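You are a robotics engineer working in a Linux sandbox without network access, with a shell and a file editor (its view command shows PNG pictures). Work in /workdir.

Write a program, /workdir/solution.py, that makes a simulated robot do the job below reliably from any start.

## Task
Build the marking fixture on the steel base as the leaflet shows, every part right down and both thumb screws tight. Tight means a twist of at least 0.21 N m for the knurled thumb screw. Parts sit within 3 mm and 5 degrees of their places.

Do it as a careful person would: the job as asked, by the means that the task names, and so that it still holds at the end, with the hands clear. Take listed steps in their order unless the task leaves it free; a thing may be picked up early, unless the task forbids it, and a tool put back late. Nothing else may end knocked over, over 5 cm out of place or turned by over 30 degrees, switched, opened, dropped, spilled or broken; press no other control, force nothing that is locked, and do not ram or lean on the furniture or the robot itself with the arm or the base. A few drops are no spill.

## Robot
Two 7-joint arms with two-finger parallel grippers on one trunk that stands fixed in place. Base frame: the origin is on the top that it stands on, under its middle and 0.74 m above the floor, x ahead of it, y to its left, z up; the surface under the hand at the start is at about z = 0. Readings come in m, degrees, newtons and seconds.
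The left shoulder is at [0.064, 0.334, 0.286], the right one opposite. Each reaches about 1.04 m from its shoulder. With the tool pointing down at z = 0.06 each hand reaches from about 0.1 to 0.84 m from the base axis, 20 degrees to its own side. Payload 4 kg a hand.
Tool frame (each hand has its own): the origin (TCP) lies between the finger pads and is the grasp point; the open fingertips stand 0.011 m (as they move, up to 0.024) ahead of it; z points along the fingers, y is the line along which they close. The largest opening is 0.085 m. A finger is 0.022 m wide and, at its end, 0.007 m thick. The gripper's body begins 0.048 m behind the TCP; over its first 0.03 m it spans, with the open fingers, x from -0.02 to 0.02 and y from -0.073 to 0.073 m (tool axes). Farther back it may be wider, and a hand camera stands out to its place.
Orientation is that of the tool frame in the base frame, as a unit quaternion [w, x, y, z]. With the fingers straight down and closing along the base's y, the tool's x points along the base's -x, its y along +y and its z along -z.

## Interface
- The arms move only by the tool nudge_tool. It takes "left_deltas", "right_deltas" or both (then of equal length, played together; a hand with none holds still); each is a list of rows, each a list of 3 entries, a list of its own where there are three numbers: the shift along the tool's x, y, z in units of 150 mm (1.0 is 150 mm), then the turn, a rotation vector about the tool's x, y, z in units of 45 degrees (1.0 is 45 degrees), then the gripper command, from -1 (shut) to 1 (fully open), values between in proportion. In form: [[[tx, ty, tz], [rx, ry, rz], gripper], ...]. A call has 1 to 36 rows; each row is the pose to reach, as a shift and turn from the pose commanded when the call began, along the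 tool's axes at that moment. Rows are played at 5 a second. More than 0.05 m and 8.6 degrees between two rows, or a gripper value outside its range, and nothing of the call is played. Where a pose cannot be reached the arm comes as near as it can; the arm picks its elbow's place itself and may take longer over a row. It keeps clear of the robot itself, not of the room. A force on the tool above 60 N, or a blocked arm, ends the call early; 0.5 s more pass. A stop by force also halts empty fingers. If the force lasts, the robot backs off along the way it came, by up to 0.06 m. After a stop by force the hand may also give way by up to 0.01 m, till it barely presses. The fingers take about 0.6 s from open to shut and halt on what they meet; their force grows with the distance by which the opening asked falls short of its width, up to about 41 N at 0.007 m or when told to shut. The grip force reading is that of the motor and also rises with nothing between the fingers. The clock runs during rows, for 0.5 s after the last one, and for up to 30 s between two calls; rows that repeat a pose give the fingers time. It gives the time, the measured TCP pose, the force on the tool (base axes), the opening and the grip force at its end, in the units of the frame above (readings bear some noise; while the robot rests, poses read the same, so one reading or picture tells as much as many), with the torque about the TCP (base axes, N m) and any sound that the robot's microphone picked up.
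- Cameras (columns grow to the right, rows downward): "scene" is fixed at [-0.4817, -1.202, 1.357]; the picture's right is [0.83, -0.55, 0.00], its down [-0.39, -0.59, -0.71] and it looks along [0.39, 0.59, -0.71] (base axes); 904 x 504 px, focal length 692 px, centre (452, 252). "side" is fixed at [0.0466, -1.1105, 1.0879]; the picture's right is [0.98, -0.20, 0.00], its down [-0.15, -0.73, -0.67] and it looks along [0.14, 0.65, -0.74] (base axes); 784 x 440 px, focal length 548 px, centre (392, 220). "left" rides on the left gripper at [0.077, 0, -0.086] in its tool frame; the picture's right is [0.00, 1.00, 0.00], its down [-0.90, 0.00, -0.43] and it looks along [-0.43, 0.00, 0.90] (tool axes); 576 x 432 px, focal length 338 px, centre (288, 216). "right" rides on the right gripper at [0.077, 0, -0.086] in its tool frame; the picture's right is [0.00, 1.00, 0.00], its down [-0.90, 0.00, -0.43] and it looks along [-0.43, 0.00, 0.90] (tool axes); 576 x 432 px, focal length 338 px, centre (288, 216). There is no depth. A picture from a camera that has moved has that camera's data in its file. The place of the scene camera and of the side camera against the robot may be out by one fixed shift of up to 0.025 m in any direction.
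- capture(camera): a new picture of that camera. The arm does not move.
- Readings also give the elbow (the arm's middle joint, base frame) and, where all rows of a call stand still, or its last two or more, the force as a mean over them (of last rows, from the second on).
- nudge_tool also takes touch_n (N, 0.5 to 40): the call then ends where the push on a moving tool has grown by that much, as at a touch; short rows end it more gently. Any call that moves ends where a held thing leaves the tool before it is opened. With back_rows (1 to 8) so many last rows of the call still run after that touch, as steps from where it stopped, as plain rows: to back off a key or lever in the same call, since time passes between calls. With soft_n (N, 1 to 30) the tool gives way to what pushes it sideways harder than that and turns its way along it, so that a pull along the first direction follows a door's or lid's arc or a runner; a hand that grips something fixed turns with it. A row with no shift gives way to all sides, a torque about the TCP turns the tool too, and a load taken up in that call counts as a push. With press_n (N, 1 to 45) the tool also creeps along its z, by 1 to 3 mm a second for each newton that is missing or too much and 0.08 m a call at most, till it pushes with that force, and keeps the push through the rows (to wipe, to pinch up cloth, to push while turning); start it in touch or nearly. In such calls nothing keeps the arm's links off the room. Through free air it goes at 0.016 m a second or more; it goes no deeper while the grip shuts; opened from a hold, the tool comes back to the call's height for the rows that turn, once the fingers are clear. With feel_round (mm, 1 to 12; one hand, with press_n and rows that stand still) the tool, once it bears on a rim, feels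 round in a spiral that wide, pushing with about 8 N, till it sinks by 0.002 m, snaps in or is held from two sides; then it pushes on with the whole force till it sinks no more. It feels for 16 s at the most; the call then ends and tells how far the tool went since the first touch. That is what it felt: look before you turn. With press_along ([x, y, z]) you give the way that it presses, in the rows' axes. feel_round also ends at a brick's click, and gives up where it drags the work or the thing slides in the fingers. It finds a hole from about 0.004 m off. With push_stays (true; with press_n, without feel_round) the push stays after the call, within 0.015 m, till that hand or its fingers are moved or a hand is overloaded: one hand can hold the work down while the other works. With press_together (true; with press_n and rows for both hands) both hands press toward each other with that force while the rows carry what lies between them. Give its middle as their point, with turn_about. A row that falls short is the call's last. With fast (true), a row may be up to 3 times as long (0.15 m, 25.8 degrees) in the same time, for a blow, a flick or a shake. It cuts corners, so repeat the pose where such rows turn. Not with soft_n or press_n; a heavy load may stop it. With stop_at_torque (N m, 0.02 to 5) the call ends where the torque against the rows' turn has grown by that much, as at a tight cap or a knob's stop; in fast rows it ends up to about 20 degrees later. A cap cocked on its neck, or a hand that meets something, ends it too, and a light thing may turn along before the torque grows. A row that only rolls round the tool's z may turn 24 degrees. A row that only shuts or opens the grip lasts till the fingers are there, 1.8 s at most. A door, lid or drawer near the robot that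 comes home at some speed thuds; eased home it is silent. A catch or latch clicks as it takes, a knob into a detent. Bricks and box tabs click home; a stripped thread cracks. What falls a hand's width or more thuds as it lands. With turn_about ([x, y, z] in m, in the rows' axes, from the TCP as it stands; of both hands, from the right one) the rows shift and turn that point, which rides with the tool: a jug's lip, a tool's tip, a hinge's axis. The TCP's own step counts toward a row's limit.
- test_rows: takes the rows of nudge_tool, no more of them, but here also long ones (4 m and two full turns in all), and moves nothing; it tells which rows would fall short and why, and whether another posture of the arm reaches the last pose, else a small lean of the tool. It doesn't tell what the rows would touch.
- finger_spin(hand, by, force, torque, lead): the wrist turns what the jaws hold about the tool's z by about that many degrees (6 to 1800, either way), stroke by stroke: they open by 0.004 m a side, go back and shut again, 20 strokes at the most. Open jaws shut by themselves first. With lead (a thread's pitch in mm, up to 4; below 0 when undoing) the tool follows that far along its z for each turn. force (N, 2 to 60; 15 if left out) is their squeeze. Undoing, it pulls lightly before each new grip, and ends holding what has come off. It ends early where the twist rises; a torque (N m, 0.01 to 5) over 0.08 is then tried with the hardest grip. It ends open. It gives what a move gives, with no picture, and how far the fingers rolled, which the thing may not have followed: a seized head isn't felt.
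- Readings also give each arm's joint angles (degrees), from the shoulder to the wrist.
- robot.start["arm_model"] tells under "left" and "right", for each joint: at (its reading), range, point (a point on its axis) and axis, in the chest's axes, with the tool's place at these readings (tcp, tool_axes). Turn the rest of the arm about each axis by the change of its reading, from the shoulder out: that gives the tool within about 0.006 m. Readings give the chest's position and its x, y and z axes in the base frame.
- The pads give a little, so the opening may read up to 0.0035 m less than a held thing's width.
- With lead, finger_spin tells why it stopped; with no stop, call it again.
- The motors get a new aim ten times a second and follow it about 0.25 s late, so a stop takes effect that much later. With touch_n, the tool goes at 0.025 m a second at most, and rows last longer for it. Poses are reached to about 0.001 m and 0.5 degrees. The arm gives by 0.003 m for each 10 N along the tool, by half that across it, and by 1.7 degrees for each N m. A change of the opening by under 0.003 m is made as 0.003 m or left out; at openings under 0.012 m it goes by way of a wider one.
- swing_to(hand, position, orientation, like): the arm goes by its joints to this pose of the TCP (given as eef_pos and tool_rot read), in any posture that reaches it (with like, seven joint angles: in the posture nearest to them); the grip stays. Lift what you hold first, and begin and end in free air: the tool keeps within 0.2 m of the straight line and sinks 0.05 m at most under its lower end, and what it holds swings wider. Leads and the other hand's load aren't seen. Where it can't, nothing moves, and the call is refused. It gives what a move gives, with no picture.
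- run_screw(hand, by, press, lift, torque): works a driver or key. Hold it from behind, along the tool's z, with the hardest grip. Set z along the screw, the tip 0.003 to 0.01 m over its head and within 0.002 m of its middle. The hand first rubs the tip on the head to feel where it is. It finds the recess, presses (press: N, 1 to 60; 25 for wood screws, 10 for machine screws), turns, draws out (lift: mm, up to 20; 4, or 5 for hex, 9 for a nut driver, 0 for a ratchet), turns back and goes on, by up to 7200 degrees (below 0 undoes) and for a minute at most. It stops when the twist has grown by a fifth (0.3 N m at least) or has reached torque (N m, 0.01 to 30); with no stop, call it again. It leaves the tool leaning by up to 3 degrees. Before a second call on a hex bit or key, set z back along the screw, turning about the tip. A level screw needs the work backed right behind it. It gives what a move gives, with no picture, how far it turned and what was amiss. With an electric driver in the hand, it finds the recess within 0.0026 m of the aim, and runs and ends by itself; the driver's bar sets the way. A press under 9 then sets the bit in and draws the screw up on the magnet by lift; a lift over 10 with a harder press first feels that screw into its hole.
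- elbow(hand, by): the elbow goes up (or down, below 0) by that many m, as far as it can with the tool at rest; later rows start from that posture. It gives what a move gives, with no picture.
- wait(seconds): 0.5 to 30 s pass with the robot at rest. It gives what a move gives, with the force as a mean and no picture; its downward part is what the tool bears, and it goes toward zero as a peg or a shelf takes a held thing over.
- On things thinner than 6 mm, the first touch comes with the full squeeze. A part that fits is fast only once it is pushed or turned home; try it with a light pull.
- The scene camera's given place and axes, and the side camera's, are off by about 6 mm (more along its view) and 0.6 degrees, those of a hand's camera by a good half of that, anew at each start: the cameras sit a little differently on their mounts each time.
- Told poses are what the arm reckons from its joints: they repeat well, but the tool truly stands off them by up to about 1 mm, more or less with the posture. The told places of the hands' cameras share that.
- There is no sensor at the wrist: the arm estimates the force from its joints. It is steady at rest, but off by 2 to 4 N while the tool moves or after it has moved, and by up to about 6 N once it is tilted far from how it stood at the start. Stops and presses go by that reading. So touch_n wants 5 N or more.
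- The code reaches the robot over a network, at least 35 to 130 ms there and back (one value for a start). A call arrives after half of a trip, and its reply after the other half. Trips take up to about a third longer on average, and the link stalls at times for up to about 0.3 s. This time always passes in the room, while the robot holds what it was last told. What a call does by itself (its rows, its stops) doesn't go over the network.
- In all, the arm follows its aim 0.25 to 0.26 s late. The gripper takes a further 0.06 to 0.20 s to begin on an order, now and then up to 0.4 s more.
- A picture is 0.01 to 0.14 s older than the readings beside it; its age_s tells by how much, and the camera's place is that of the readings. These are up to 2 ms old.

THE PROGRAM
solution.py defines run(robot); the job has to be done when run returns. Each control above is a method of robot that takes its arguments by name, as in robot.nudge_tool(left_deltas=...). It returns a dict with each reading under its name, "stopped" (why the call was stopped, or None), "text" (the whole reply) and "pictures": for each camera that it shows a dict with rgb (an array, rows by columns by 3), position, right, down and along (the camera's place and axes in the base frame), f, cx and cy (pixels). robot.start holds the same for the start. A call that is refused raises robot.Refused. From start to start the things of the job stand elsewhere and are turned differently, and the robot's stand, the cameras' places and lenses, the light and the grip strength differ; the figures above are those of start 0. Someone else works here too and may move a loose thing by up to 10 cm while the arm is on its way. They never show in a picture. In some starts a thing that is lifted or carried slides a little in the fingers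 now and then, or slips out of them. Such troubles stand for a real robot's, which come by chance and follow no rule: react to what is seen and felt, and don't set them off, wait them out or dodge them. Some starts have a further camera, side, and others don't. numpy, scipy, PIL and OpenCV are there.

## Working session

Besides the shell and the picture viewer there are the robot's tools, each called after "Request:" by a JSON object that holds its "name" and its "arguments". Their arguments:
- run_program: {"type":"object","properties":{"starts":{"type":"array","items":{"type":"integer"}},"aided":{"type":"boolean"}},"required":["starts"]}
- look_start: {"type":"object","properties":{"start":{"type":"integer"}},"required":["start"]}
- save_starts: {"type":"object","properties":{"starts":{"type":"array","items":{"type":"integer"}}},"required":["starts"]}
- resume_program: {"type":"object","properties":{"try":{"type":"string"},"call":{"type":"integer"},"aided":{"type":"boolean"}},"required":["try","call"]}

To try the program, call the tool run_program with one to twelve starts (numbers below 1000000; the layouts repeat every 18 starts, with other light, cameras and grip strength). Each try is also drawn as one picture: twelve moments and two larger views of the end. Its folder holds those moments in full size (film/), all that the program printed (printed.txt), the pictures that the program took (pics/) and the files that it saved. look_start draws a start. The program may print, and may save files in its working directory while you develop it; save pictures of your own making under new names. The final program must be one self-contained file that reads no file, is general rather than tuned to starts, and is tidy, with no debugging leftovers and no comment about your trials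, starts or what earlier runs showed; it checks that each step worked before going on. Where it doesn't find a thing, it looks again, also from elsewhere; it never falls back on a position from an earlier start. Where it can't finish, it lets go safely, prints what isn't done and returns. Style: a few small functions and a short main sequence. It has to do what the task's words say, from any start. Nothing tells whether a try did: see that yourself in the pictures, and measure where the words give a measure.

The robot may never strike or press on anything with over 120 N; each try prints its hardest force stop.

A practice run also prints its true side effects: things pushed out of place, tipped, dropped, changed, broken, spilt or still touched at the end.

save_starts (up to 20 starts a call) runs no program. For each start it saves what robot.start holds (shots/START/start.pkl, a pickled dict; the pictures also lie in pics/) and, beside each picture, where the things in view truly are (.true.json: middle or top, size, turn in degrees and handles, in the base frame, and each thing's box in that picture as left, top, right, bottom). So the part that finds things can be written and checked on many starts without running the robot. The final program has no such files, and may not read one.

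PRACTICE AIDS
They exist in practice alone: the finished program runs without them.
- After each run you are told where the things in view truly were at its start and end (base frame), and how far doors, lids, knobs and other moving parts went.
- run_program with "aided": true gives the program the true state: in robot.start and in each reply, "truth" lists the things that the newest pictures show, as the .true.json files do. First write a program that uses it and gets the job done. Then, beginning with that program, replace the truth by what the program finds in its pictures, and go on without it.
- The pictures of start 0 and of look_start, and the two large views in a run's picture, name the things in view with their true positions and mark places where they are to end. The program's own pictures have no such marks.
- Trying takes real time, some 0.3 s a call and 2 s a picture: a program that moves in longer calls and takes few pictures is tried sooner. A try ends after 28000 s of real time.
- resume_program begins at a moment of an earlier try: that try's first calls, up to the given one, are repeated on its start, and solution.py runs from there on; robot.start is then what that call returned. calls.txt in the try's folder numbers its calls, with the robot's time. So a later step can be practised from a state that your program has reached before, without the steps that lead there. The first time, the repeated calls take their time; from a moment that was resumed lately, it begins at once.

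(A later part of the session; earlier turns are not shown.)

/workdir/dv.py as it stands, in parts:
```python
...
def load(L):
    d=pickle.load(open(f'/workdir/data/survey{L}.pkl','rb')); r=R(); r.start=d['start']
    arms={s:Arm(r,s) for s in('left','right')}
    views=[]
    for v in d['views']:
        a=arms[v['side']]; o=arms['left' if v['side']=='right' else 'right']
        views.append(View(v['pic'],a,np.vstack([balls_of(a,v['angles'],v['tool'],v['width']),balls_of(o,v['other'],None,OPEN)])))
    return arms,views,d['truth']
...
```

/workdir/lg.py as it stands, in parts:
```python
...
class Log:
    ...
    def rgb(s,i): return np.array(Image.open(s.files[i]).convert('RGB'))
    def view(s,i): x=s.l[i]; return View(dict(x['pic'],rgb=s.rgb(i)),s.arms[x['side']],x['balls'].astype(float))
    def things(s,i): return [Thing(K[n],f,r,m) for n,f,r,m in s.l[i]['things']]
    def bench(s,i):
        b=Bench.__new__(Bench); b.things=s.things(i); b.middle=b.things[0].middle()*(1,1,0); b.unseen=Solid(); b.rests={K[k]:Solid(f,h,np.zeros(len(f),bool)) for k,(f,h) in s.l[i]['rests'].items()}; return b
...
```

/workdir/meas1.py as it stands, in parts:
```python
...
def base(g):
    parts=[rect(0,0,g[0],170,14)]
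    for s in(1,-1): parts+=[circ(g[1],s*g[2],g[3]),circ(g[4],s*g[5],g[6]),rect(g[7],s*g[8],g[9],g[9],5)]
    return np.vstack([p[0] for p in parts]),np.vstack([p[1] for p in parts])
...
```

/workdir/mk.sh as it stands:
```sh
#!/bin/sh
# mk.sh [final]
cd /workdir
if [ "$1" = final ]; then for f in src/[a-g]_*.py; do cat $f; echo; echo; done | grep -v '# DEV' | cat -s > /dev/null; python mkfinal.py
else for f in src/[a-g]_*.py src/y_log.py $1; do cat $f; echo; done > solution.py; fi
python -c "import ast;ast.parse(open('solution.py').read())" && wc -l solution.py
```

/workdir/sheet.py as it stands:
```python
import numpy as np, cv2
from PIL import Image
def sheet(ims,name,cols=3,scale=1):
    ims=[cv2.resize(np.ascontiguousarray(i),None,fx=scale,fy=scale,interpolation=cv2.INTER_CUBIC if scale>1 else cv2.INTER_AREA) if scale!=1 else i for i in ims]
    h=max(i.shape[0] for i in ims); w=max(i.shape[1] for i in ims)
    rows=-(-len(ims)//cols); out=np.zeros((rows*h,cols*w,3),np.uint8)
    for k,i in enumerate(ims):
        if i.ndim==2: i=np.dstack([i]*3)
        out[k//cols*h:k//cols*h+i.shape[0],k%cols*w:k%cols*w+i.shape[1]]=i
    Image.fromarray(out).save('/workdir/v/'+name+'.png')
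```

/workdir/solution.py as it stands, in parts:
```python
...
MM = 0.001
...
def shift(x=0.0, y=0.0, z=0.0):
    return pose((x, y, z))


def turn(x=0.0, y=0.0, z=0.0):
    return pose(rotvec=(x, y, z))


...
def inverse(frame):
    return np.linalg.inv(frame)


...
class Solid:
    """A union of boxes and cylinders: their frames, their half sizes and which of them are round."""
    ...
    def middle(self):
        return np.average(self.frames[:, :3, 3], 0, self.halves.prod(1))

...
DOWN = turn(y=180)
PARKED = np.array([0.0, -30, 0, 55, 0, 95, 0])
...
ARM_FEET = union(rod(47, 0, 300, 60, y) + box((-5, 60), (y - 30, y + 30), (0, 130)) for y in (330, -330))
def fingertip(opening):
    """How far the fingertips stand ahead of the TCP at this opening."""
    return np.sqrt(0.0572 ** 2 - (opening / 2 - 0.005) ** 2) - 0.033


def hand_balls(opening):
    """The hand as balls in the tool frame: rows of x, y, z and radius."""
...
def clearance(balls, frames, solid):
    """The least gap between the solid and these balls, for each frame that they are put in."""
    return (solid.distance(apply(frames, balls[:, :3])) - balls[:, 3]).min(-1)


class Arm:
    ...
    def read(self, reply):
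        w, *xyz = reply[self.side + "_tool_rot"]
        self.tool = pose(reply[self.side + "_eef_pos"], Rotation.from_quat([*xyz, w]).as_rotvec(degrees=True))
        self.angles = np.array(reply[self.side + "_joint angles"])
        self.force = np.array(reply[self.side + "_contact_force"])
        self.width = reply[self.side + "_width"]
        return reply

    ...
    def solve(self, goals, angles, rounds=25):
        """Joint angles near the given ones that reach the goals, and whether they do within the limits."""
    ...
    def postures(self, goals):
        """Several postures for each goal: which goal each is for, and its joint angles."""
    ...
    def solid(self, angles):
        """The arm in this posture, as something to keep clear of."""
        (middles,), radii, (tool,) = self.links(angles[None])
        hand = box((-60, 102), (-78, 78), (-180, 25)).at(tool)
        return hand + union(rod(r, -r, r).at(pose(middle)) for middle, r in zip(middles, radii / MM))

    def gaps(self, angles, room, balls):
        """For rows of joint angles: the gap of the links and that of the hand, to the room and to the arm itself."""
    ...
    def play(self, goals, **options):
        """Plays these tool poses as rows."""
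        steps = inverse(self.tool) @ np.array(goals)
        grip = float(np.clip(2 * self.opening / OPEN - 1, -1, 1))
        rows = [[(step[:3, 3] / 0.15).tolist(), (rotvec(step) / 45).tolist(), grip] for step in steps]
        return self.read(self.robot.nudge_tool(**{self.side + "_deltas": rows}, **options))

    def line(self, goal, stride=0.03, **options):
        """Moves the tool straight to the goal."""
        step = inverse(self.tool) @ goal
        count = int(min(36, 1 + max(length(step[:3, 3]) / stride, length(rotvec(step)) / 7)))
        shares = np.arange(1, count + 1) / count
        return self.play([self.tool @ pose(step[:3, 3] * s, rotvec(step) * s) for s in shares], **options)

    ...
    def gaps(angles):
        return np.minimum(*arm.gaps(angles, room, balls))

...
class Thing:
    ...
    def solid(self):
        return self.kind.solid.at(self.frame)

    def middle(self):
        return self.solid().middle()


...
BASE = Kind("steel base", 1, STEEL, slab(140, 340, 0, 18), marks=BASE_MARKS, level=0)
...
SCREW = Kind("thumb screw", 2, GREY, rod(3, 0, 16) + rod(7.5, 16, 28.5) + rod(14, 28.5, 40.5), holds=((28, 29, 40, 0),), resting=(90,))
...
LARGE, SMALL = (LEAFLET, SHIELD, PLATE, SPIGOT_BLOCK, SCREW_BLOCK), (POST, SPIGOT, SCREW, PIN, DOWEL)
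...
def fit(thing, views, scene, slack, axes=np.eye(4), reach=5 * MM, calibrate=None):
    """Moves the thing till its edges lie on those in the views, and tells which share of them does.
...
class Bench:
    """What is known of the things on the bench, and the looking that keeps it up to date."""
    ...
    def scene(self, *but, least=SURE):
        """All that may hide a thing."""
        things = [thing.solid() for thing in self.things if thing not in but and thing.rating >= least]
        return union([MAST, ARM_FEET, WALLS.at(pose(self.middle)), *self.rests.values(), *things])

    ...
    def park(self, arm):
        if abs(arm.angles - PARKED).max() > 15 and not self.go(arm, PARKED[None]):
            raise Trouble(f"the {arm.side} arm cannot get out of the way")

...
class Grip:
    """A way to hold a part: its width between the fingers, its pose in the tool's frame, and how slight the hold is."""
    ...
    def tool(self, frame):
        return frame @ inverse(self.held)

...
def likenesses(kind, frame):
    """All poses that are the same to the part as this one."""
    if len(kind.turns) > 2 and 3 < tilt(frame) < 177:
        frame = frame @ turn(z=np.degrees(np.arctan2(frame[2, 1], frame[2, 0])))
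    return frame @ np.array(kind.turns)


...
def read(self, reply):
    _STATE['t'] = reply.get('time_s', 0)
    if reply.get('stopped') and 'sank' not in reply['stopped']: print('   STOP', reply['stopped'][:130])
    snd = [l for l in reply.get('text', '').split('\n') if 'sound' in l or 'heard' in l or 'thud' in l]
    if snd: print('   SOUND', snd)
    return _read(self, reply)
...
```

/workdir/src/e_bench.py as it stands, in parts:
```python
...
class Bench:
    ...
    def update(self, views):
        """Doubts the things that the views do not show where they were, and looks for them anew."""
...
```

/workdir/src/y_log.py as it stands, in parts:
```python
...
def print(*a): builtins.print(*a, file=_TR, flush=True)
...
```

```bash
cd /workdir && cat lg.py dv.py; grep -n -B2 -A12 'LOST\|not in the hand' runs/018_start10/trace.txt | cut -c1-160 | head -40
```

```text
from dv import *
import glob,json
from PIL import Image
K={k.name:k for k in (BASE,)+LARGE+SMALL}
class Log:
    def __init__(s,run):
        s.dir=glob.glob(f'/workdir/runs/{run}*')[0]; s.l=pickle.load(open(s.dir+'/log.pkl','rb'))
        s.files=[f for f in sorted(glob.glob(s.dir+'/pics/*.png'),key=lambda f:int(f.split('/')[-1].split('_')[0])) if not f.split('/')[-1].startswith('000')][-len(s.l):]
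        s.arms={}
        for side in('left','right'):
            a=s.arms[side]=R(); a.side=side; a.mount_error=[x for x in s.l if x['side']==side][-1]['mount']; a.bench_tint=np.array([-.265,-.16,4.9]); a.base=[x for x in s.l if x['side']==side][-1]['base']
    def rgb(s,i): return np.array(Image.open(s.files[i]).convert('RGB'))
    def view(s,i): x=s.l[i]; return View(dict(x['pic'],rgb=s.rgb(i)),s.arms[x['side']],x['balls'].astype(float))
    def things(s,i): return [Thing(K[n],f,r,m) for n,f,r,m in s.l[i]['things']]
    def bench(s,i):
        b=Bench.__new__(Bench); b.things=s.things(i); b.middle=b.things[0].middle()*(1,1,0); b.unseen=Solid(); b.rests={K[k]:Solid(f,h,np.zeros(len(f),bool)) for k,(f,h) in s.l[i]['rests'].items()}; return b
    def show(s,ids,name='t',cols=3,scale=1):
        ims=[]
        for i in ids:
            im=s.rgb(i); cv2.putText(im,f"{i} {s.l[i]['tag'][0]} t{s.l[i]['t']:.0f} {s.l[i]['side'][0]}",(5,20),0,0.6,(255,255,0),2); ims.append(im)
        sheet(ims,name,cols,scale)
if __name__=='__main__': Log(sys.argv[1]).show(list(map(int,sys.argv[2:])))
"""offline harness"""
import pickle,time,sys
from sheet import sheet
for f in ('a_geometry','b_arm','c_things','d_vision','e_bench','f_grips'): exec(compile(open(f'/workdir/src/{f}.py').read(),f,'exec'))
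np.set_printoptions(precision=4,suppress=True,linewidth=170)
class R: pass
def balls_of(arm,angles,tool,width):
    m,r,t=arm.links(angles[None]); hb=hand_balls(width)
    return np.vstack([np.c_[m[0],r],np.c_[apply(tool if tool is not None else t[0],hb[:,:3]),hb[:,3]]])
def load(L):
    d=pickle.load(open(f'/workdir/data/survey{L}.pkl','rb')); r=R(); r.start=d['start']
    arms={s:Arm(r,s) for s in('left','right')}
    views=[]
    for v in d['views']:
        a=arms[v['side']]; o=arms['left' if v['side']=='right' else 'right']
        views.append(View(v['pic'],a,np.vstack([balls_of(a,v['angles'],v['tool'],v['width']),balls_of(o,v['other'],None,OPEN)])))
    return arms,views,d['truth']
def draw(view,things,scene=Solid(),k=2,crop=None):
    im=np.clip(view.rgb*(0.6+0.4*view.free[...,None]),0,255).astype('u1'); im=cv2.resize(im,None,fx=k,fy=k,interpolation=cv2.INTER_CUBIC)
    for t in things:
        p,_=edges((t.kind.solid+t.kind.marks).at(t.frame),view.camera[:3,3]); p=p[view.sees(p,scene+t.solid())]
        for u in view.project(p)[0]: cv2.circle(im,((u+0.5)*k-0.5).round().astype(int).tolist(),1,(255,0,0),-1)
    if crop is not None:
        u,d=view.project(crop[0][None]); r=int(k*view.focal*crop[1]/d[0]); im=cv2.resize(cv2.getRectSubPix(im,(2*r,2*r),tuple(map(float,(u[0]+0.5)*k))),(400,400),interpolation=cv2.INTER_AREA)
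    return im
def logviews(run,L):
    import glob
    l=pickle.load(open(glob.glob(f'/workdir/runs/{run}*')[0]+'/log.pkl','rb')); cl,cr,_=pickle.load(open(f'/workdir/data/found{L}.pkl','rb'))
    arms={}
    for s,c in (('left',cl),('right',cr)): arms[s]=R(); arms[s].mount_error=c[1]; arms[s].base=c[0]; arms[s].bench_tint=np.array([-.265,-.16,4.9])
    return [View(x['pic'],arms[x['side']],x['balls']) for x in l],l
def rectify(view,frame,xr,yr,res=0.1,gain=1.0):
    X,Y=np.meshgrid(np.arange(*xr,res),np.arange(yr[1],yr[0],-res)); P=apply(frame,np.stack([X,Y,0*X],-1)*MM)
    im=(255*(view.sample(view.rgb,P)/255)**gain).clip(0,255).astype('u1')
    for x in range(int(np.ceil(xr[0]/5))*5,xr[1],5): im[::6 if x else 2,int((x-xr[0])/res)]=(255,0,0)
    for y in range(int(np.ceil(yr[0]/5+.01))*5,yr[1],5): im[min(int((yr[1]-y)/res),len(im)-1),::6 if y else 2]=(255,0,0)
    return im
```

View /workdir/runs/018_start1/film.png

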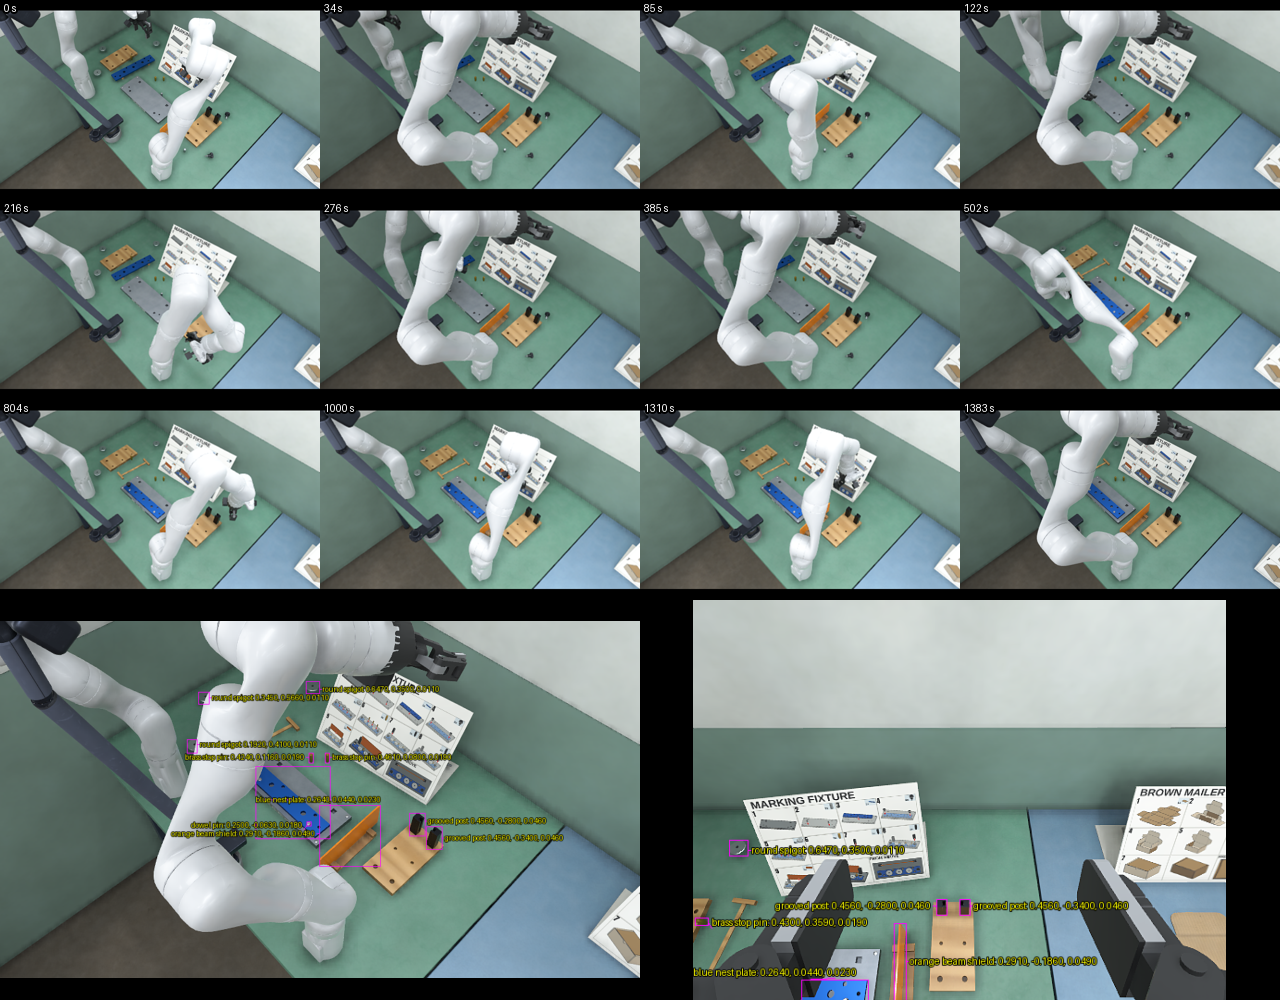

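```bash
cd /workdir && export OMP_NUM_THREADS=1 && python - <<'E'
from lg import *
ims=[]
for run,ids in (('018_start1',(61,62,63,34,33,30)),('018_start6',(60,67,68)),('018_start7',(126,132,133))):
    L=Log(run)
    for i in ids:
        im=L.rgb(i); cv2.putText(im,f"{run[4:]} {i}",(5,20),0,0.6,(255,255,0),2); ims.append(im)
sheet(ims,'t',3,1)
E
```

```text
(no output)
```

View /workdir/v/t.png

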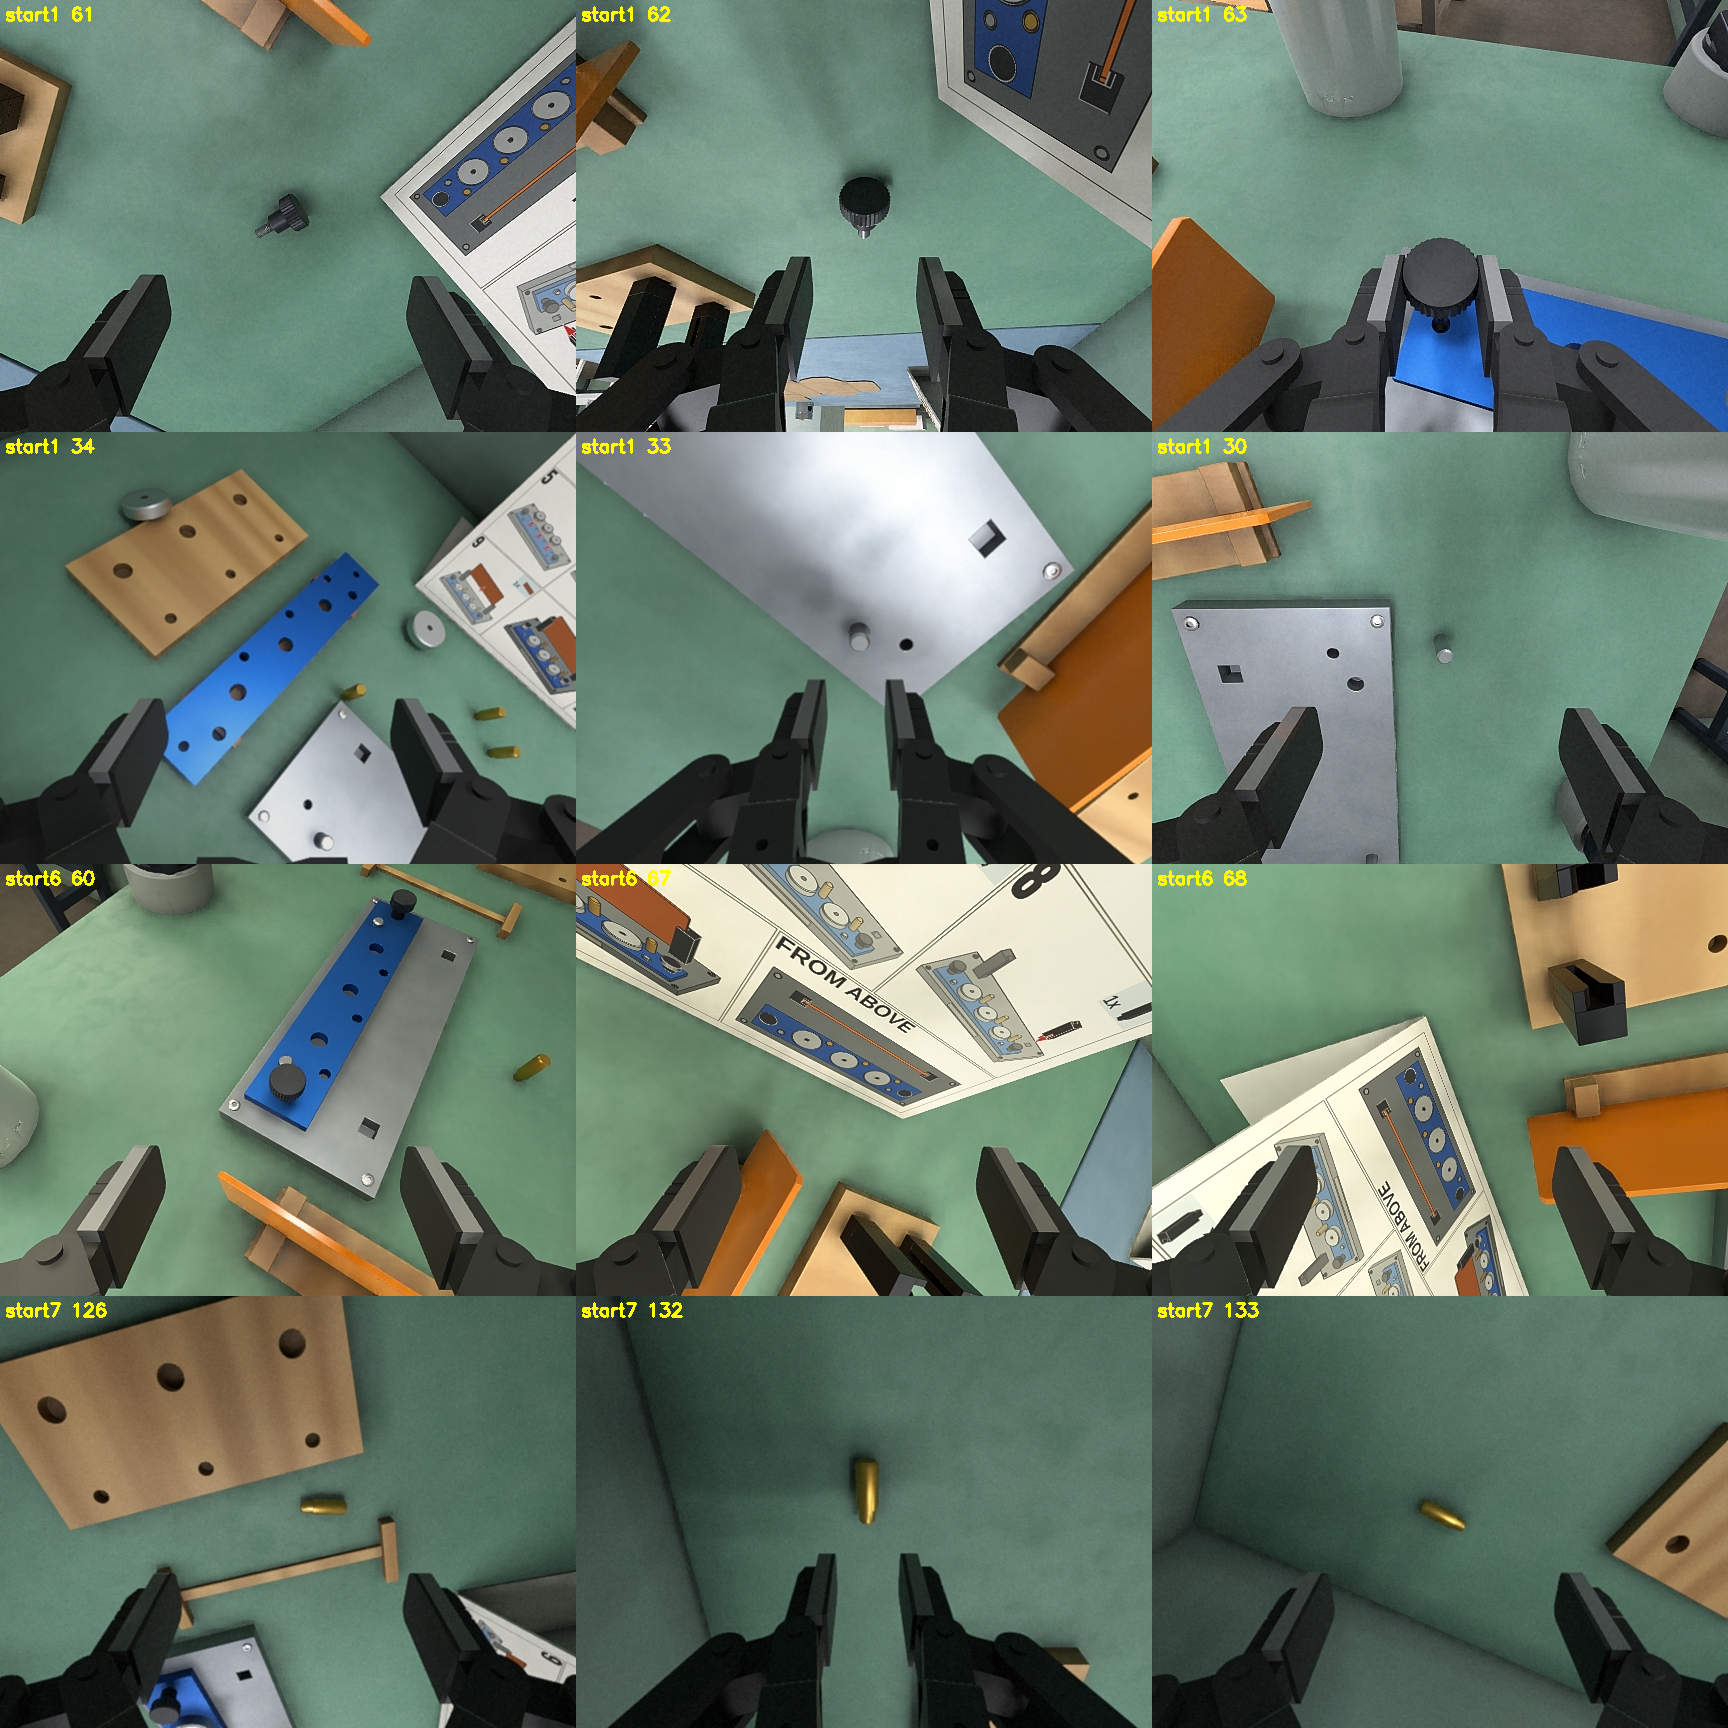

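```bash
cd /workdir && cat mkx.py; cat src/x_dev.py | head -60; ls runs/018_start1/pics | wc -l; ls runs/018_start7/pics | sort -n | tail -4; ls runs/018_start7/pics | head -12 | tr '\n' ' '; df -h /workdir | tail -1; du -sh runs; tail -12 runs/018_start0/calls.txt
```

```text
"""mkx.py LAYOUT snippet.py : dev solution with the survey's calibration and things embedded"""
import sys,pickle,numpy as np
L=int(sys.argv[1]); cl,cr,th=pickle.load(open(f'data/found{L}.pkl','rb')); st=pickle.load(open(f'data/survey{L}.pkl','rb'))['start']
s=''.join(open(f'src/{f}.py').read() for f in('a_geometry','b_arm','c_things','d_vision'))
s+=f'''
import pickle,time
CAL={dict(left=cl[1].tolist(),right=cr[1].tolist())}
BASEF={dict(left=cl[0].tolist(),right=cr[0].tolist())}
FOUND={[(n,f.tolist()) for n,f in th]}
MODEL={st['arm_model']}; CHEST={st['chest position']}
'''+open('src/x_dev.py').read()+open(sys.argv[2]).read()
open('solution.py','w').write(s)
np.set_printoptions(precision=1,suppress=True,linewidth=170)
K={k.name:k for k in (BASE,PLATE,SHIELD,DOWEL,SCREW,SPIGOT,PIN,POST,SCREW_BLOCK,SPIGOT_BLOCK,LEAFLET)}
class Dev:
    def __init__(s,robot):
        s.robot=robot
        if 'arm_model' not in robot.start:
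            robot.start.update(robot.wait(seconds=0.5)); robot.start['arm_model']=MODEL; robot.start['chest position']=CHEST
        s.L,s.R=Arm(robot,'left'),Arm(robot,'right')
        for a in (s.L,s.R): a.mount_error=np.array(CAL[a.side]); a.base=np.array(BASEF[a.side]); a.opening=OPEN if a.width>0.08 else 0
        s.things=[Thing(K[n],np.array(f)) for n,f in FOUND]; b=s.things[0].frame
        s.fixed=MAST+box((-900,900),(-1500,1500),(-200,0))+(box((505,700),(-1500,1500),(0,1500))+box((-900,900),(600,800),(0,1500))).at(b)
        s.log=[]
    def other(s,a): return s.L if a is s.R else s.R
    def room(s,a,but=()): return s.fixed+s.other(a).solid()+union(t.solid() for t in s.things if t not in but)
    def of(s,k): return [t for t in s.things if t.kind is k]
    def go(s,a,goals,but=()): travel(a,goals,s.room(a,but),hand_balls(a.width))
    def see(s,a,tag=''):
        a.read(s.robot.wait(seconds=0.5)); r=s.robot.capture(camera=a.side); B=[]
        for x in (s.L,s.R):
            m,rad,_=x.links(x.angles[None]); hb=hand_balls(x.width); B+=[np.c_[m[0],rad],np.c_[apply(x.tool,hb[:,:3]),hb[:,3]]]
        s.log.append(dict(tag=tag,side=a.side,tool=a.tool,pic=r['pictures'][a.side],balls=np.vstack(B),truth=r.get('truth'),width=a.width))
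        pickle.dump(s.log,open('log.pkl','wb')); s.truth=r.get('truth')
        return View(r['pictures'][a.side],a,np.vstack(B))
    def say(s,a,tag,r=None):
        print(tag,'p',a.tool[:3,3]*1000,'F',a.force,'w %.1f'%(a.width*1000),(r or {}).get('stopped') or '',{k:v for k,v in (r or {}).items() if not k.startswith(('left','right','chest')) and k not in('stopped','text','pictures','truth','time_s')} or '')
def vert(p,az=0): return pose(p)@turn(z=az)@DOWN
def note(r): return ' | '.join(l for l in r['text'].split('\n') if not l.startswith(('left_','right_','chest','time_s')))[:330]
def grasp(d,a,t,goals,opening,back=0.07,slack=(5,5,.1,.1,.1,.1)):
    a.grip(opening)
    d.go(a,[g@shift(z=-back) for g in goals],[t])
    g=min(goals,key=lambda g:abs(g@shift(z=-back)-a.tool).sum()); rel=inverse(t.frame)@g; f0=t.frame
    v=d.see(a,'hover'); q=fit(t,[v],Solid(),slack); print(t.kind.name,'hover fit %.2f'%q,(t.frame-f0)[:3,3]*1000)
    g=t.frame@rel
    a.line(g@shift(z=-0.03)); r=a.line(g,0.005,touch_n=8); print(' reached',(a.tool-g)[:3,3]*1000,r['stopped'])
    a.opening=0; r=a.play([a.tool]); held=inverse(a.tool)@t.frame; print(' shut',a.width,r[a.side+'_finger_force'])
    a.line(shift(z=0.1)@a.tool)
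    v=d.see(a,'held'); t.frame=a.tool@held; q=fit(t,[v],Solid(),(3,.3,1,.5,3,.5),a.tool,reach=0.003)
    e=inverse(held)@inverse(a.tool)@t.frame; print(' held fit %.2f'%q,e[:3,3]*1000,rotvec(e))
    return held
def over(d,a,t,held,goals,lift=0.015):
    d.go(a,[shift(z=0.12)@g@inverse(held) for g in goals],[t])
    g=min(goals,key=lambda g:abs(shift(z=0.12)@g@inverse(held)-a.tool).sum())
    a.line(shift(z=lift)@g@inverse(held)); d.see(a,'over'); return g
def feel(d,a,held,g,force=12,wide=4,off=(0,0),start=0.002):
    a.line(shift(off[0]*MM,off[1]*MM,start)@g@inverse(held),0.005)
    r=a.play([a.tool]*3,press_n=force,feel_round=wide,press_along=(a.tool[:3,:3].T@-UP).tolist())
    print(' feel',off,((a.tool@held)-g)[:3,3]*1000,rotvec(inverse(g)@a.tool@held),'t',r['time_s'],note(r))
def leave(d,a,t,held,opening,back=0.07):
    t.frame=a.tool@held; a.grip(opening); a.line(a.tool@shift(z=-back)); d.see(a,'left')
    print(' truth',[(x['centre'],x['tilt'],x['yaw']) for x in d.truth if length(np.array(x['centre'])-t.solid().middle())<0.025])
def spins(f,step=30): return [f@turn(z=z) for z in range(0,360,step)]
def top(f,h,az,pitch=0): return f@shift(z=h)@turn(z=az)@DOWN@turn(y=pitch)@shift(z=-0.016)
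256
1002_right.json
1002_right.png
1008_right.json
1008_right.png
000_left.json 000_left.png 000_right.json 000_right.png 000_scene.json 000_scene.png 000_side.json 000_side.png 007_left.json 007_left.png 011_left.json 011_left.png /dev/vda        252G  3.0G   79G   4% /
1.2G	runs
229 735.1 s wait
230 735.1 s capture
231 735.9 s nudge_tool
232 742.8 s nudge_tool
233 744.1 s nudge_tool
234 745.5 s nudge_tool
235 746.5 s wait
236 746.6 s capture
237 747.8 s nudge_tool
238 749.4 s nudge_tool
239 750.5 s nudge_tool
240 751.3 s nudge_tool
```

```bash
cd /workdir && export OMP_NUM_THREADS=1 && cat > t_mem.py <<'E'
from lg import *
import resource,cProfile,pstats
L=Log('018_start2'); b=L.bench(22); b.things=b.things[:1]; b.rests={}; b.leads=[]
views=[L.view(i) for i in range(2,14)]
print(resource.getrusage(0).ru_maxrss/1e3)
cProfile.run('b.update(views)','/tmp/p'); print(resource.getrusage(0).ru_maxrss/1e3)
pstats.Stats('/tmp/p').sort_stats('cumtime').print_stats(22)
E
python t_mem.py | cut -c1-130 | grep -v '^$' | head -40
```

```text
199.292
532.216
Sun Dec 27 19:38:29 2026    /tmp/p
         9712517 function calls (9608695 primitive calls) in 49.235 seconds
   Ordered by: cumulative time
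   List reduced from 268 to 22 due to restriction <22>
   ncalls  tottime  percall  cumtime  percall filename:lineno(function)
        1    0.000    0.000   49.235   49.235 {built-in method builtins.exec}
        1    0.000    0.000   49.235   49.235 <string>:1(<module>)
        1    0.000    0.000   49.235   49.235 e_bench:86(update)
       10    0.001    0.000   49.235    4.924 e_bench:72(search)
       10    0.016    0.002   49.232    4.923 d_vision:237(find)
     1113    1.508    0.001   25.159    0.023 d_vision:52(coloured_share)
       36    0.004    0.000   24.263    0.674 d_vision:220(identify)
    15936    8.665    0.001   24.092    0.002 a_geometry:97(hides)
    13170    0.255    0.000   24.070    0.002 d_vision:41(sees)
 10952/36    0.004    0.000   20.451    0.568 {built-in method builtins.max}
      164    0.000    0.000   20.449    0.125 d_vision:234(<lambda>)
      164    0.010    0.000   20.449    0.125 d_vision:187(rate)
       27    0.646    0.024   20.327    0.753 d_vision:76(sweep)
      207    0.327    0.002   19.244    0.093 d_vision:133(fit)
     5376    0.836    0.000   17.855    0.003 d_vision:110(match)
   199725   14.021    0.000   14.021    0.000 {method 'reduce' of 'numpy.ufunc' objects}
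     5376    5.217    0.001    8.967    0.002 d_vision:89(edges)
    31284    0.193    0.000    8.050    0.000 d_vision:34(sample)
    31284    4.844    0.000    5.453    0.000 d_vision:29(project)
    23462    0.016    0.000    4.892    0.000 {method 'min' of 'numpy.ndarray' objects}
    25292    0.018    0.000    4.883    0.000 {method 'max' of 'numpy.ndarray' objects}
```

```bash
cd /workdir && cat > mkr.py <<'E'
"""mkr.py RUN VIEW snippet.py : dev solution with the bench's state at that view embedded; snippet defines go(bench)"""
import sys,pickle,glob,base64,subprocess
d=glob.glob(f'runs/{sys.argv[1]}*')[0]; l=pickle.load(open(d+'/log.pkl','rb')); i=int(sys.argv[2]); i%=len(l)
st=l[0].get('start') or pickle.load(open(f"data/survey{int(d.split('start')[1])%18}.pkl",'rb'))['start']
last={s:[x for x in l[:i+1] if x['side']==s][-1] for s in('left','right')}
state=dict(model=st['arm_model'],chest=st['chest position'],things=l[i]['things'],rests=l[i]['rests'],mount={s:x['mount'] for s,x in last.items()},base={s:x['base'] for s,x in last.items()})
subprocess.run('./mk.sh')
open('solution.py','a').write(f'''
import base64
_S=pickle.loads(base64.b64decode({base64.b64encode(pickle.dumps(state))!r}))
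def _run(robot):
    robot.start.update(robot.wait(seconds=0.5)); robot.start['arm_model']=_S['model']; robot.start['chest position']=_S['chest']
    K={{k.name:k for k in (BASE,)+LARGE+SMALL}}
    b=Bench(robot); b.things=[Thing(K[n],f,r,m) for n,f,r,m in _S['things']]; b.middle=b.things[0].middle()*(1,1,0); b.unseen=Solid()
    b.rests={{K[k]:Solid(f,h,np.zeros(len(f),bool)) for k,(f,h) in _S['rests'].items()}}
    for a in b.arms: a.mount_error=_S['mount'][a.side]; b.bases[a]=_S['base'][a.side]; a.opening=a.width
    go(b)
'''+open(sys.argv[3]).read())
E
cat > x6.py <<'E'
def go(b):
    L,R=b.arms; P=builtins.print
    screw=[t for t in b.things if t.kind is SCREW][-1]; P(screw.frame[:3,3])
    b.park(R)
    grip = Grip(SCREW, 0.028, inverse(shift(z=0.027) @ DOWN @ shift(z=-fingertip(0.028))))
    frames, room = likenesses(SCREW, screw.frame), b.room(screw)
    tools=grip.tool(frames); hb=hand_balls(0.04)
    c=clearance(hb,tools,room+ARM_FEET); P('clear',(c*1000).round())
    which,ang=L.postures(tools); g=L.gaps(ang,room+R.solid(PARKED),hb)
    P('links',(g[0]*1000).round()[:30],(g[1]*1000).round()[:30])
    k=c.argmax(); cand=[i for i in range(len(which)) if which[i]==k]; i=max(cand,key=lambda i:g[0][i]-abs(ang[i,2])/20000); P(k,ang[i].round(),g[0][i])
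    L.grip(0.04)
    up=L.solve(shift(z=0.12)@tools[k][None],ang[i][None])[0][0]
    P(b.go(L,up[None],least=-0.01))
    def note(r): return ' | '.join(l for l in r['text'].split('\n') if not l.startswith(('left_','right_','chest','time_s')))[:300]
    rows=[[[0,0,z/0.15],[0,0,0],0] for z in (0.03,0.06,0.09,0.12)]
    P(note(b.robot.test_rows(left_deltas=rows)))
    r=L.line(shift(z=0.07)@tools[k]); seen=Thing(SCREW,frames[k]); P(fit(seen,[b.view(L)],b.scene(screw),(3,3,.5,.5,.5,2)))
    r=L.line(grip.tool(seen.frame),0.005,touch_n=10); P(L.tool[:3,3],L.angles,note(r))
    for a in (-60,60):
        P(a,note(b.robot.test_rows(left_deltas=[[[0,0,0],[0,0,a*s/45/8],0] for s in range(1,9)])))
    for by in (30,45):
        r=L.read(b.robot.finger_spin(hand='left',by=by,force=15,torque=0.3,lead=1.0)); P(by,r['time_s'],L.tool[:3,3],L.angles,L.width,note(r))
        L.opening=L.width; L.line(L.tool@turn(z=-by))
    t0=L.tool
    for n in range(24):
        L.opening=0.038; L.line(t0@turn(z=-45)@shift(z=n*0.00025)); L.grip(0); base=L.tool
        r=L.play([base@turn(z=a)@shift(z=a/360*MM) for a in (15,30,45,60,75,90,90,90)],stop_at_torque=0.3)
        P(n,r['time_s'],round(L.tool[2,3]*1000,1),round(L.angles[6]),L.force,r['left_torque'],r['left_finger_force'],r['stopped'])
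        L.grip(0.038)
        if n>18 and r['stopped']: break
    L.line(shift(z=0.07)@L.tool); b.view(L)
E
python mkr.py 018_start0 -1 x6.py
```

```text
1259 solution.py
```

Request:
{"name": "resume_program", "arguments": {"try": "018_start0", "call": 240, "aided": true}}

```text
start 0: the program ran to its end; ended at 925 s after 114 calls; force stops 0; side effects: none; picture: runs/019_start0/film.png
truly, at the start (base frame, m): blue nest plate middle [0.277, 0.09, 0.017], turned 0.0 degrees; dowel pin middle [0.377, -0.485, 0.015], turned 65.0 degrees; grooved post middle [0.326, -0.48, 0.046], turned -97.0 degrees; dowel pin middle [0.411, -0.445, 0.015], turned 156.0 degrees; grooved post middle [0.319, -0.54, 0.046], turned 83.0 degrees; round spigot middle [0.525, 0.17, 0.011], turned 135.0 degrees; brass stop pin middle [0.233, 0.045, 0.016], turned 46.0 degrees; round spigot middle [0.025, 0.191, 0.011], turned 48.0 degrees; brass stop pin middle [0.396, 0.002, 0.019], turned -173.0 degrees; round spigot middle [0.226, 0.387, 0.011], turned 27.0 degrees; orange beam shield middle [0.272, -0.391, 0.049], turned -90.0 degrees; knurled thumb screw middle [0.445, -0.578, 0.014], turned -154.0 degrees; knurled thumb screw middle [0.223, -0.646, 0.014], turned 79.0 degrees; plate rest middle [0.277, 0.09, 0.006], turned -90.0 degrees; fixture leaflet middle [0.598, -0.145, 0.133], turned -90.0 degrees; shield rest middle [0.272, -0.391, 0.01], turned -90.0 degrees
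truly, at the end (base frame, m): blue nest plate middle [0.164, -0.154, 0.023], turned -90.0 degrees; dowel pin middle [0.15, -0.263, 0.018], turned 124.0 degrees; grooved post middle [0.326, -0.48, 0.046], turned -97.0 degrees; dowel pin middle [0.15, -0.047, 0.018], turned -12.0 degrees; grooved post middle [0.319, -0.54, 0.046], turned 83.0 degrees; round spigot middle [0.525, 0.17, 0.011], turned 135.0 degrees; brass stop pin middle [0.233, 0.036, 0.007], turned 0.0 degrees; round spigot middle [0.025, 0.191, 0.011], turned 48.0 degrees; brass stop pin middle [0.396, 0.002, 0.019], turned -173.0 degrees; round spigot middle [0.226, 0.387, 0.011], turned 27.0 degrees; orange beam shield middle [0.272, -0.391, 0.049], turned -90.0 degrees; knurled thumb screw middle [0.164, -0.29, 0.036], turned 127.0 degrees; knurled thumb screw middle [0.164, -0.02, 0.032], turned 67.0 degrees; shield rest middle [0.272, -0.391, 0.01], turned -90.0 degrees; screw block middle [0.243, -0.501, 0.008], turned -97.0 degrees; plate rest middle [0.277, 0.09, 0.006], turned -90.0 degrees
.5   -1.9   62.7 -139.6] left joints allow a turn about the tool's z of: [0.0, -10.0]
-60 left hand would fall short: row 3, 4, 5, 6, 7, 8 (row 3: the arm would meet the robot's body; short by 0.0 m and 6.0 degrees; no clear posture reaches the last pose from here; it does with the tool turned by [-8.0, 13.0, 0.0] degrees about the base axes)
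60 left hand would fall short: row 2, 3, 4, 5, 6, 7, 8 (row 2: the arm would meet the robot's body; short by 0.0 m and 10.0 degrees; no clear posture reaches the last pose from here; it does with the tool turned by [-15.0, 0.0, 0.0] degrees about the base axes)
30 788.2 [ 0.164 -0.29   0.069] [  81.7   55.9    2.5   61.3   -1.8   62.7 -139.6] 0.0281 fingers rolled: 0.0 | strokes: 0 | stopped: the wrist has no room to roll
45 792.5 [ 0.164 -0.29   0.069] [  83.4   55.8    6.8   61.4   -6.1   62.8 -155. ] 0.0273 fingers rolled: 0.0 | strokes: 0 | stopped: the wrist has no room to roll
0 797.7 68.6 -136 [ 1.  -0.5  0. ] [-0.07, 0.04, 0.24] 41.1 None
1 803.0 68.3 -137 [1.4 0.3 0. ] [-0.1, 0.2, 0.21] 40.9 None
2 808.0 69.2 -139 [-0.9 -2.3  1.5] [-0.05, 0.18, -0.08] 41.0 None
3 813.3 67.9 -139 [ 1.8  0.2 -0.4] [-0.21, 0.26, 0.06] 40.5 None
4 818.8 68.0 -140 [ 0.8 -0.4  0. ] [-0.02, 0.1, 0.2] 41.2 None
5 824.3 67.6 -140 [ 1.3 -1.1  0.5] [0.09, 0.12, 0.21] 41.2 None
6 829.5 67.6 -140 [ 0.5 -0.6 -0.4] [-0.04, 0.12, 0.21] 40.4 None
7 834.8 67.4 -142 [0.8 0.4 1.1] [-0.2, 0.21, 0.11] 40.4 None
8 840.1 67.2 -143 [ 0.9 -0.8 -0.5] [0.08, 0.25, 0.2] 40.5 None
9 845.6 66.4 -144 [ 0.6 -0.6 -0.2] [0.01, 0.04, 0.14] 40.5 None
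10 851.1 66.2 -145 [1.  1.7 1.3] [-0.08, 0.18, 0.09] 40.8 None
11 857.0 66.2 -146 [0.4 0.  0.4] [-0.04, 0.15, 0.16] 40.6 None
12 862.7 65.7 -147 [ 0.9 -1.7 -0.2] [0.01, 0.1, 0.21] 40.7 None
13 868.1 66.4 -148 [-0.4  1.2  2.7] [-0.18, 0.16, 0.17] 40.9 None
14 873.4 66.1 -149 [ 2.2 -0.2  2.6] [0.07, 0.51, 0.15] 40.8 None
15 878.7 66.0 -149 [-1.2 -1.7  0.4] [-0.04, 0.1, 0.28] 41.2 None
16 884.4 65.5 -150 [0.4 0.2 0.4] [-0.14, 0.33, 0.12] 41.3 None
17 889.7 64.8 -150 [ 0.5 -0.7  1.3] [0.1, 0.28, 0.18] 40.7 None
18 895.4 64.3 -150 [ 0.6 -0.4  1. ] [-0.06, 0.41, 0.08] 40.7 None
19 901.1 64.7 -150 [ 0.6 -0.3 -0.2] [-0.02, 0.12, 0.14] 41.0 None
20 906.4 64.2 -150 [ 0.1 -1.1  0.2] [-0.05, 0.32, 0.12] 40.4 None
21 911.4 63.6 -149 [ 0.1 -0.4  0.9] [0.17, 0.03, 0.23] 40.7 None
22 916.5 63.4 -150 [ 0.1 -0.3  1. ] [0.03, -0.05, 0.08] 41.1 None
23 921.6 63.5 -150 [ 0.8 -1.2 -0.5] [0.22, 0.37, 0.04] 40.6 None
END [t925 v2 cpu1] []
```

```bash
cd /workdir && head -14 runs/019_start0/printed.txt | cut -c1-330; python - <<'E'
from PIL import Image
import glob
f=sorted(glob.glob('/workdir/runs/019_start0/film/*')); print(len(f),f[-4:])
E
```

```text
[ 0.164 -0.291  0.018]
clear [-25. -38. -36. -26. -20.  -6.  -3.  -6.  -6.  -1.  11.  12.   7.   5.   5.   8.  13.   7.  -3.  -6.  -6.  -1. -10. -22.]
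links [9. 9. 9. 9. 9. 9. 9. 9. 9. 9. 9. 9. 9. 9. 9. 9. 9. 9. 9. 9. 9. 9. 9. 9. 9. 9. 9. 9. 9. 9.] [-25. -25. -25. -25. -25. -38. -38. -38. -38. -38. -36. -36. -36. -36. -36. -26. -26. -26. -26. -26. -25. -25. -25. -25. -25. -20. -20. -20. -20. -20.]
16 [  81.   56.    1.   61.   -1.   63. -140.] 0.008485773106125083
True
every row is in reach
0.69225025
[ 0.162 -0.29   0.068] [  81.7   55.8    2.4   61.5   -1.9   62.7 -139.6] left joints allow a turn about the tool's z of: [0.0, -10.0]
-60 left hand would fall short: row 3, 4, 5, 6, 7, 8 (row 3: the arm would meet the robot's body; short by 0.0 m and 6.0 degrees; no clear posture reaches the last pose from here; it does with the tool turned by [-8.0, 13.0, 0.0] degrees about the base axes)
60 left hand would fall short: row 2, 3, 4, 5, 6, 7, 8 (row 2: the arm would meet the robot's body; short by 0.0 m and 10.0 degrees; no clear posture reaches the last pose from here; it does with the tool turned by [-15.0, 0.0, 0.0] degrees about the base axes)
30 788.2 [ 0.164 -0.29   0.069] [  81.7   55.9    2.5   61.3   -1.8   62.7 -139.6] 0.0281 fingers rolled: 0.0 | strokes: 0 | stopped: the wrist has no room to roll
45 792.5 [ 0.164 -0.29   0.069] [  83.4   55.8    6.8   61.4   -6.1   62.8 -155. ] 0.0273 fingers rolled: 0.0 | strokes: 0 | stopped: the wrist has no room to roll
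0 797.7 68.6 -136 [ 1.  -0.5  0. ] [-0.07, 0.04, 0.24] 41.1 None
1 803.0 68.3 -137 [1.4 0.3 0. ] [-0.1, 0.2, 0.21] 40.9 None
12 ['/workdir/runs/019_start0/film/08_396s.png', '/workdir/runs/019_start0/film/09_524s.png', '/workdir/runs/019_start0/film/10_755s.png', '/workdir/runs/019_start0/film/11_925s.png']
```

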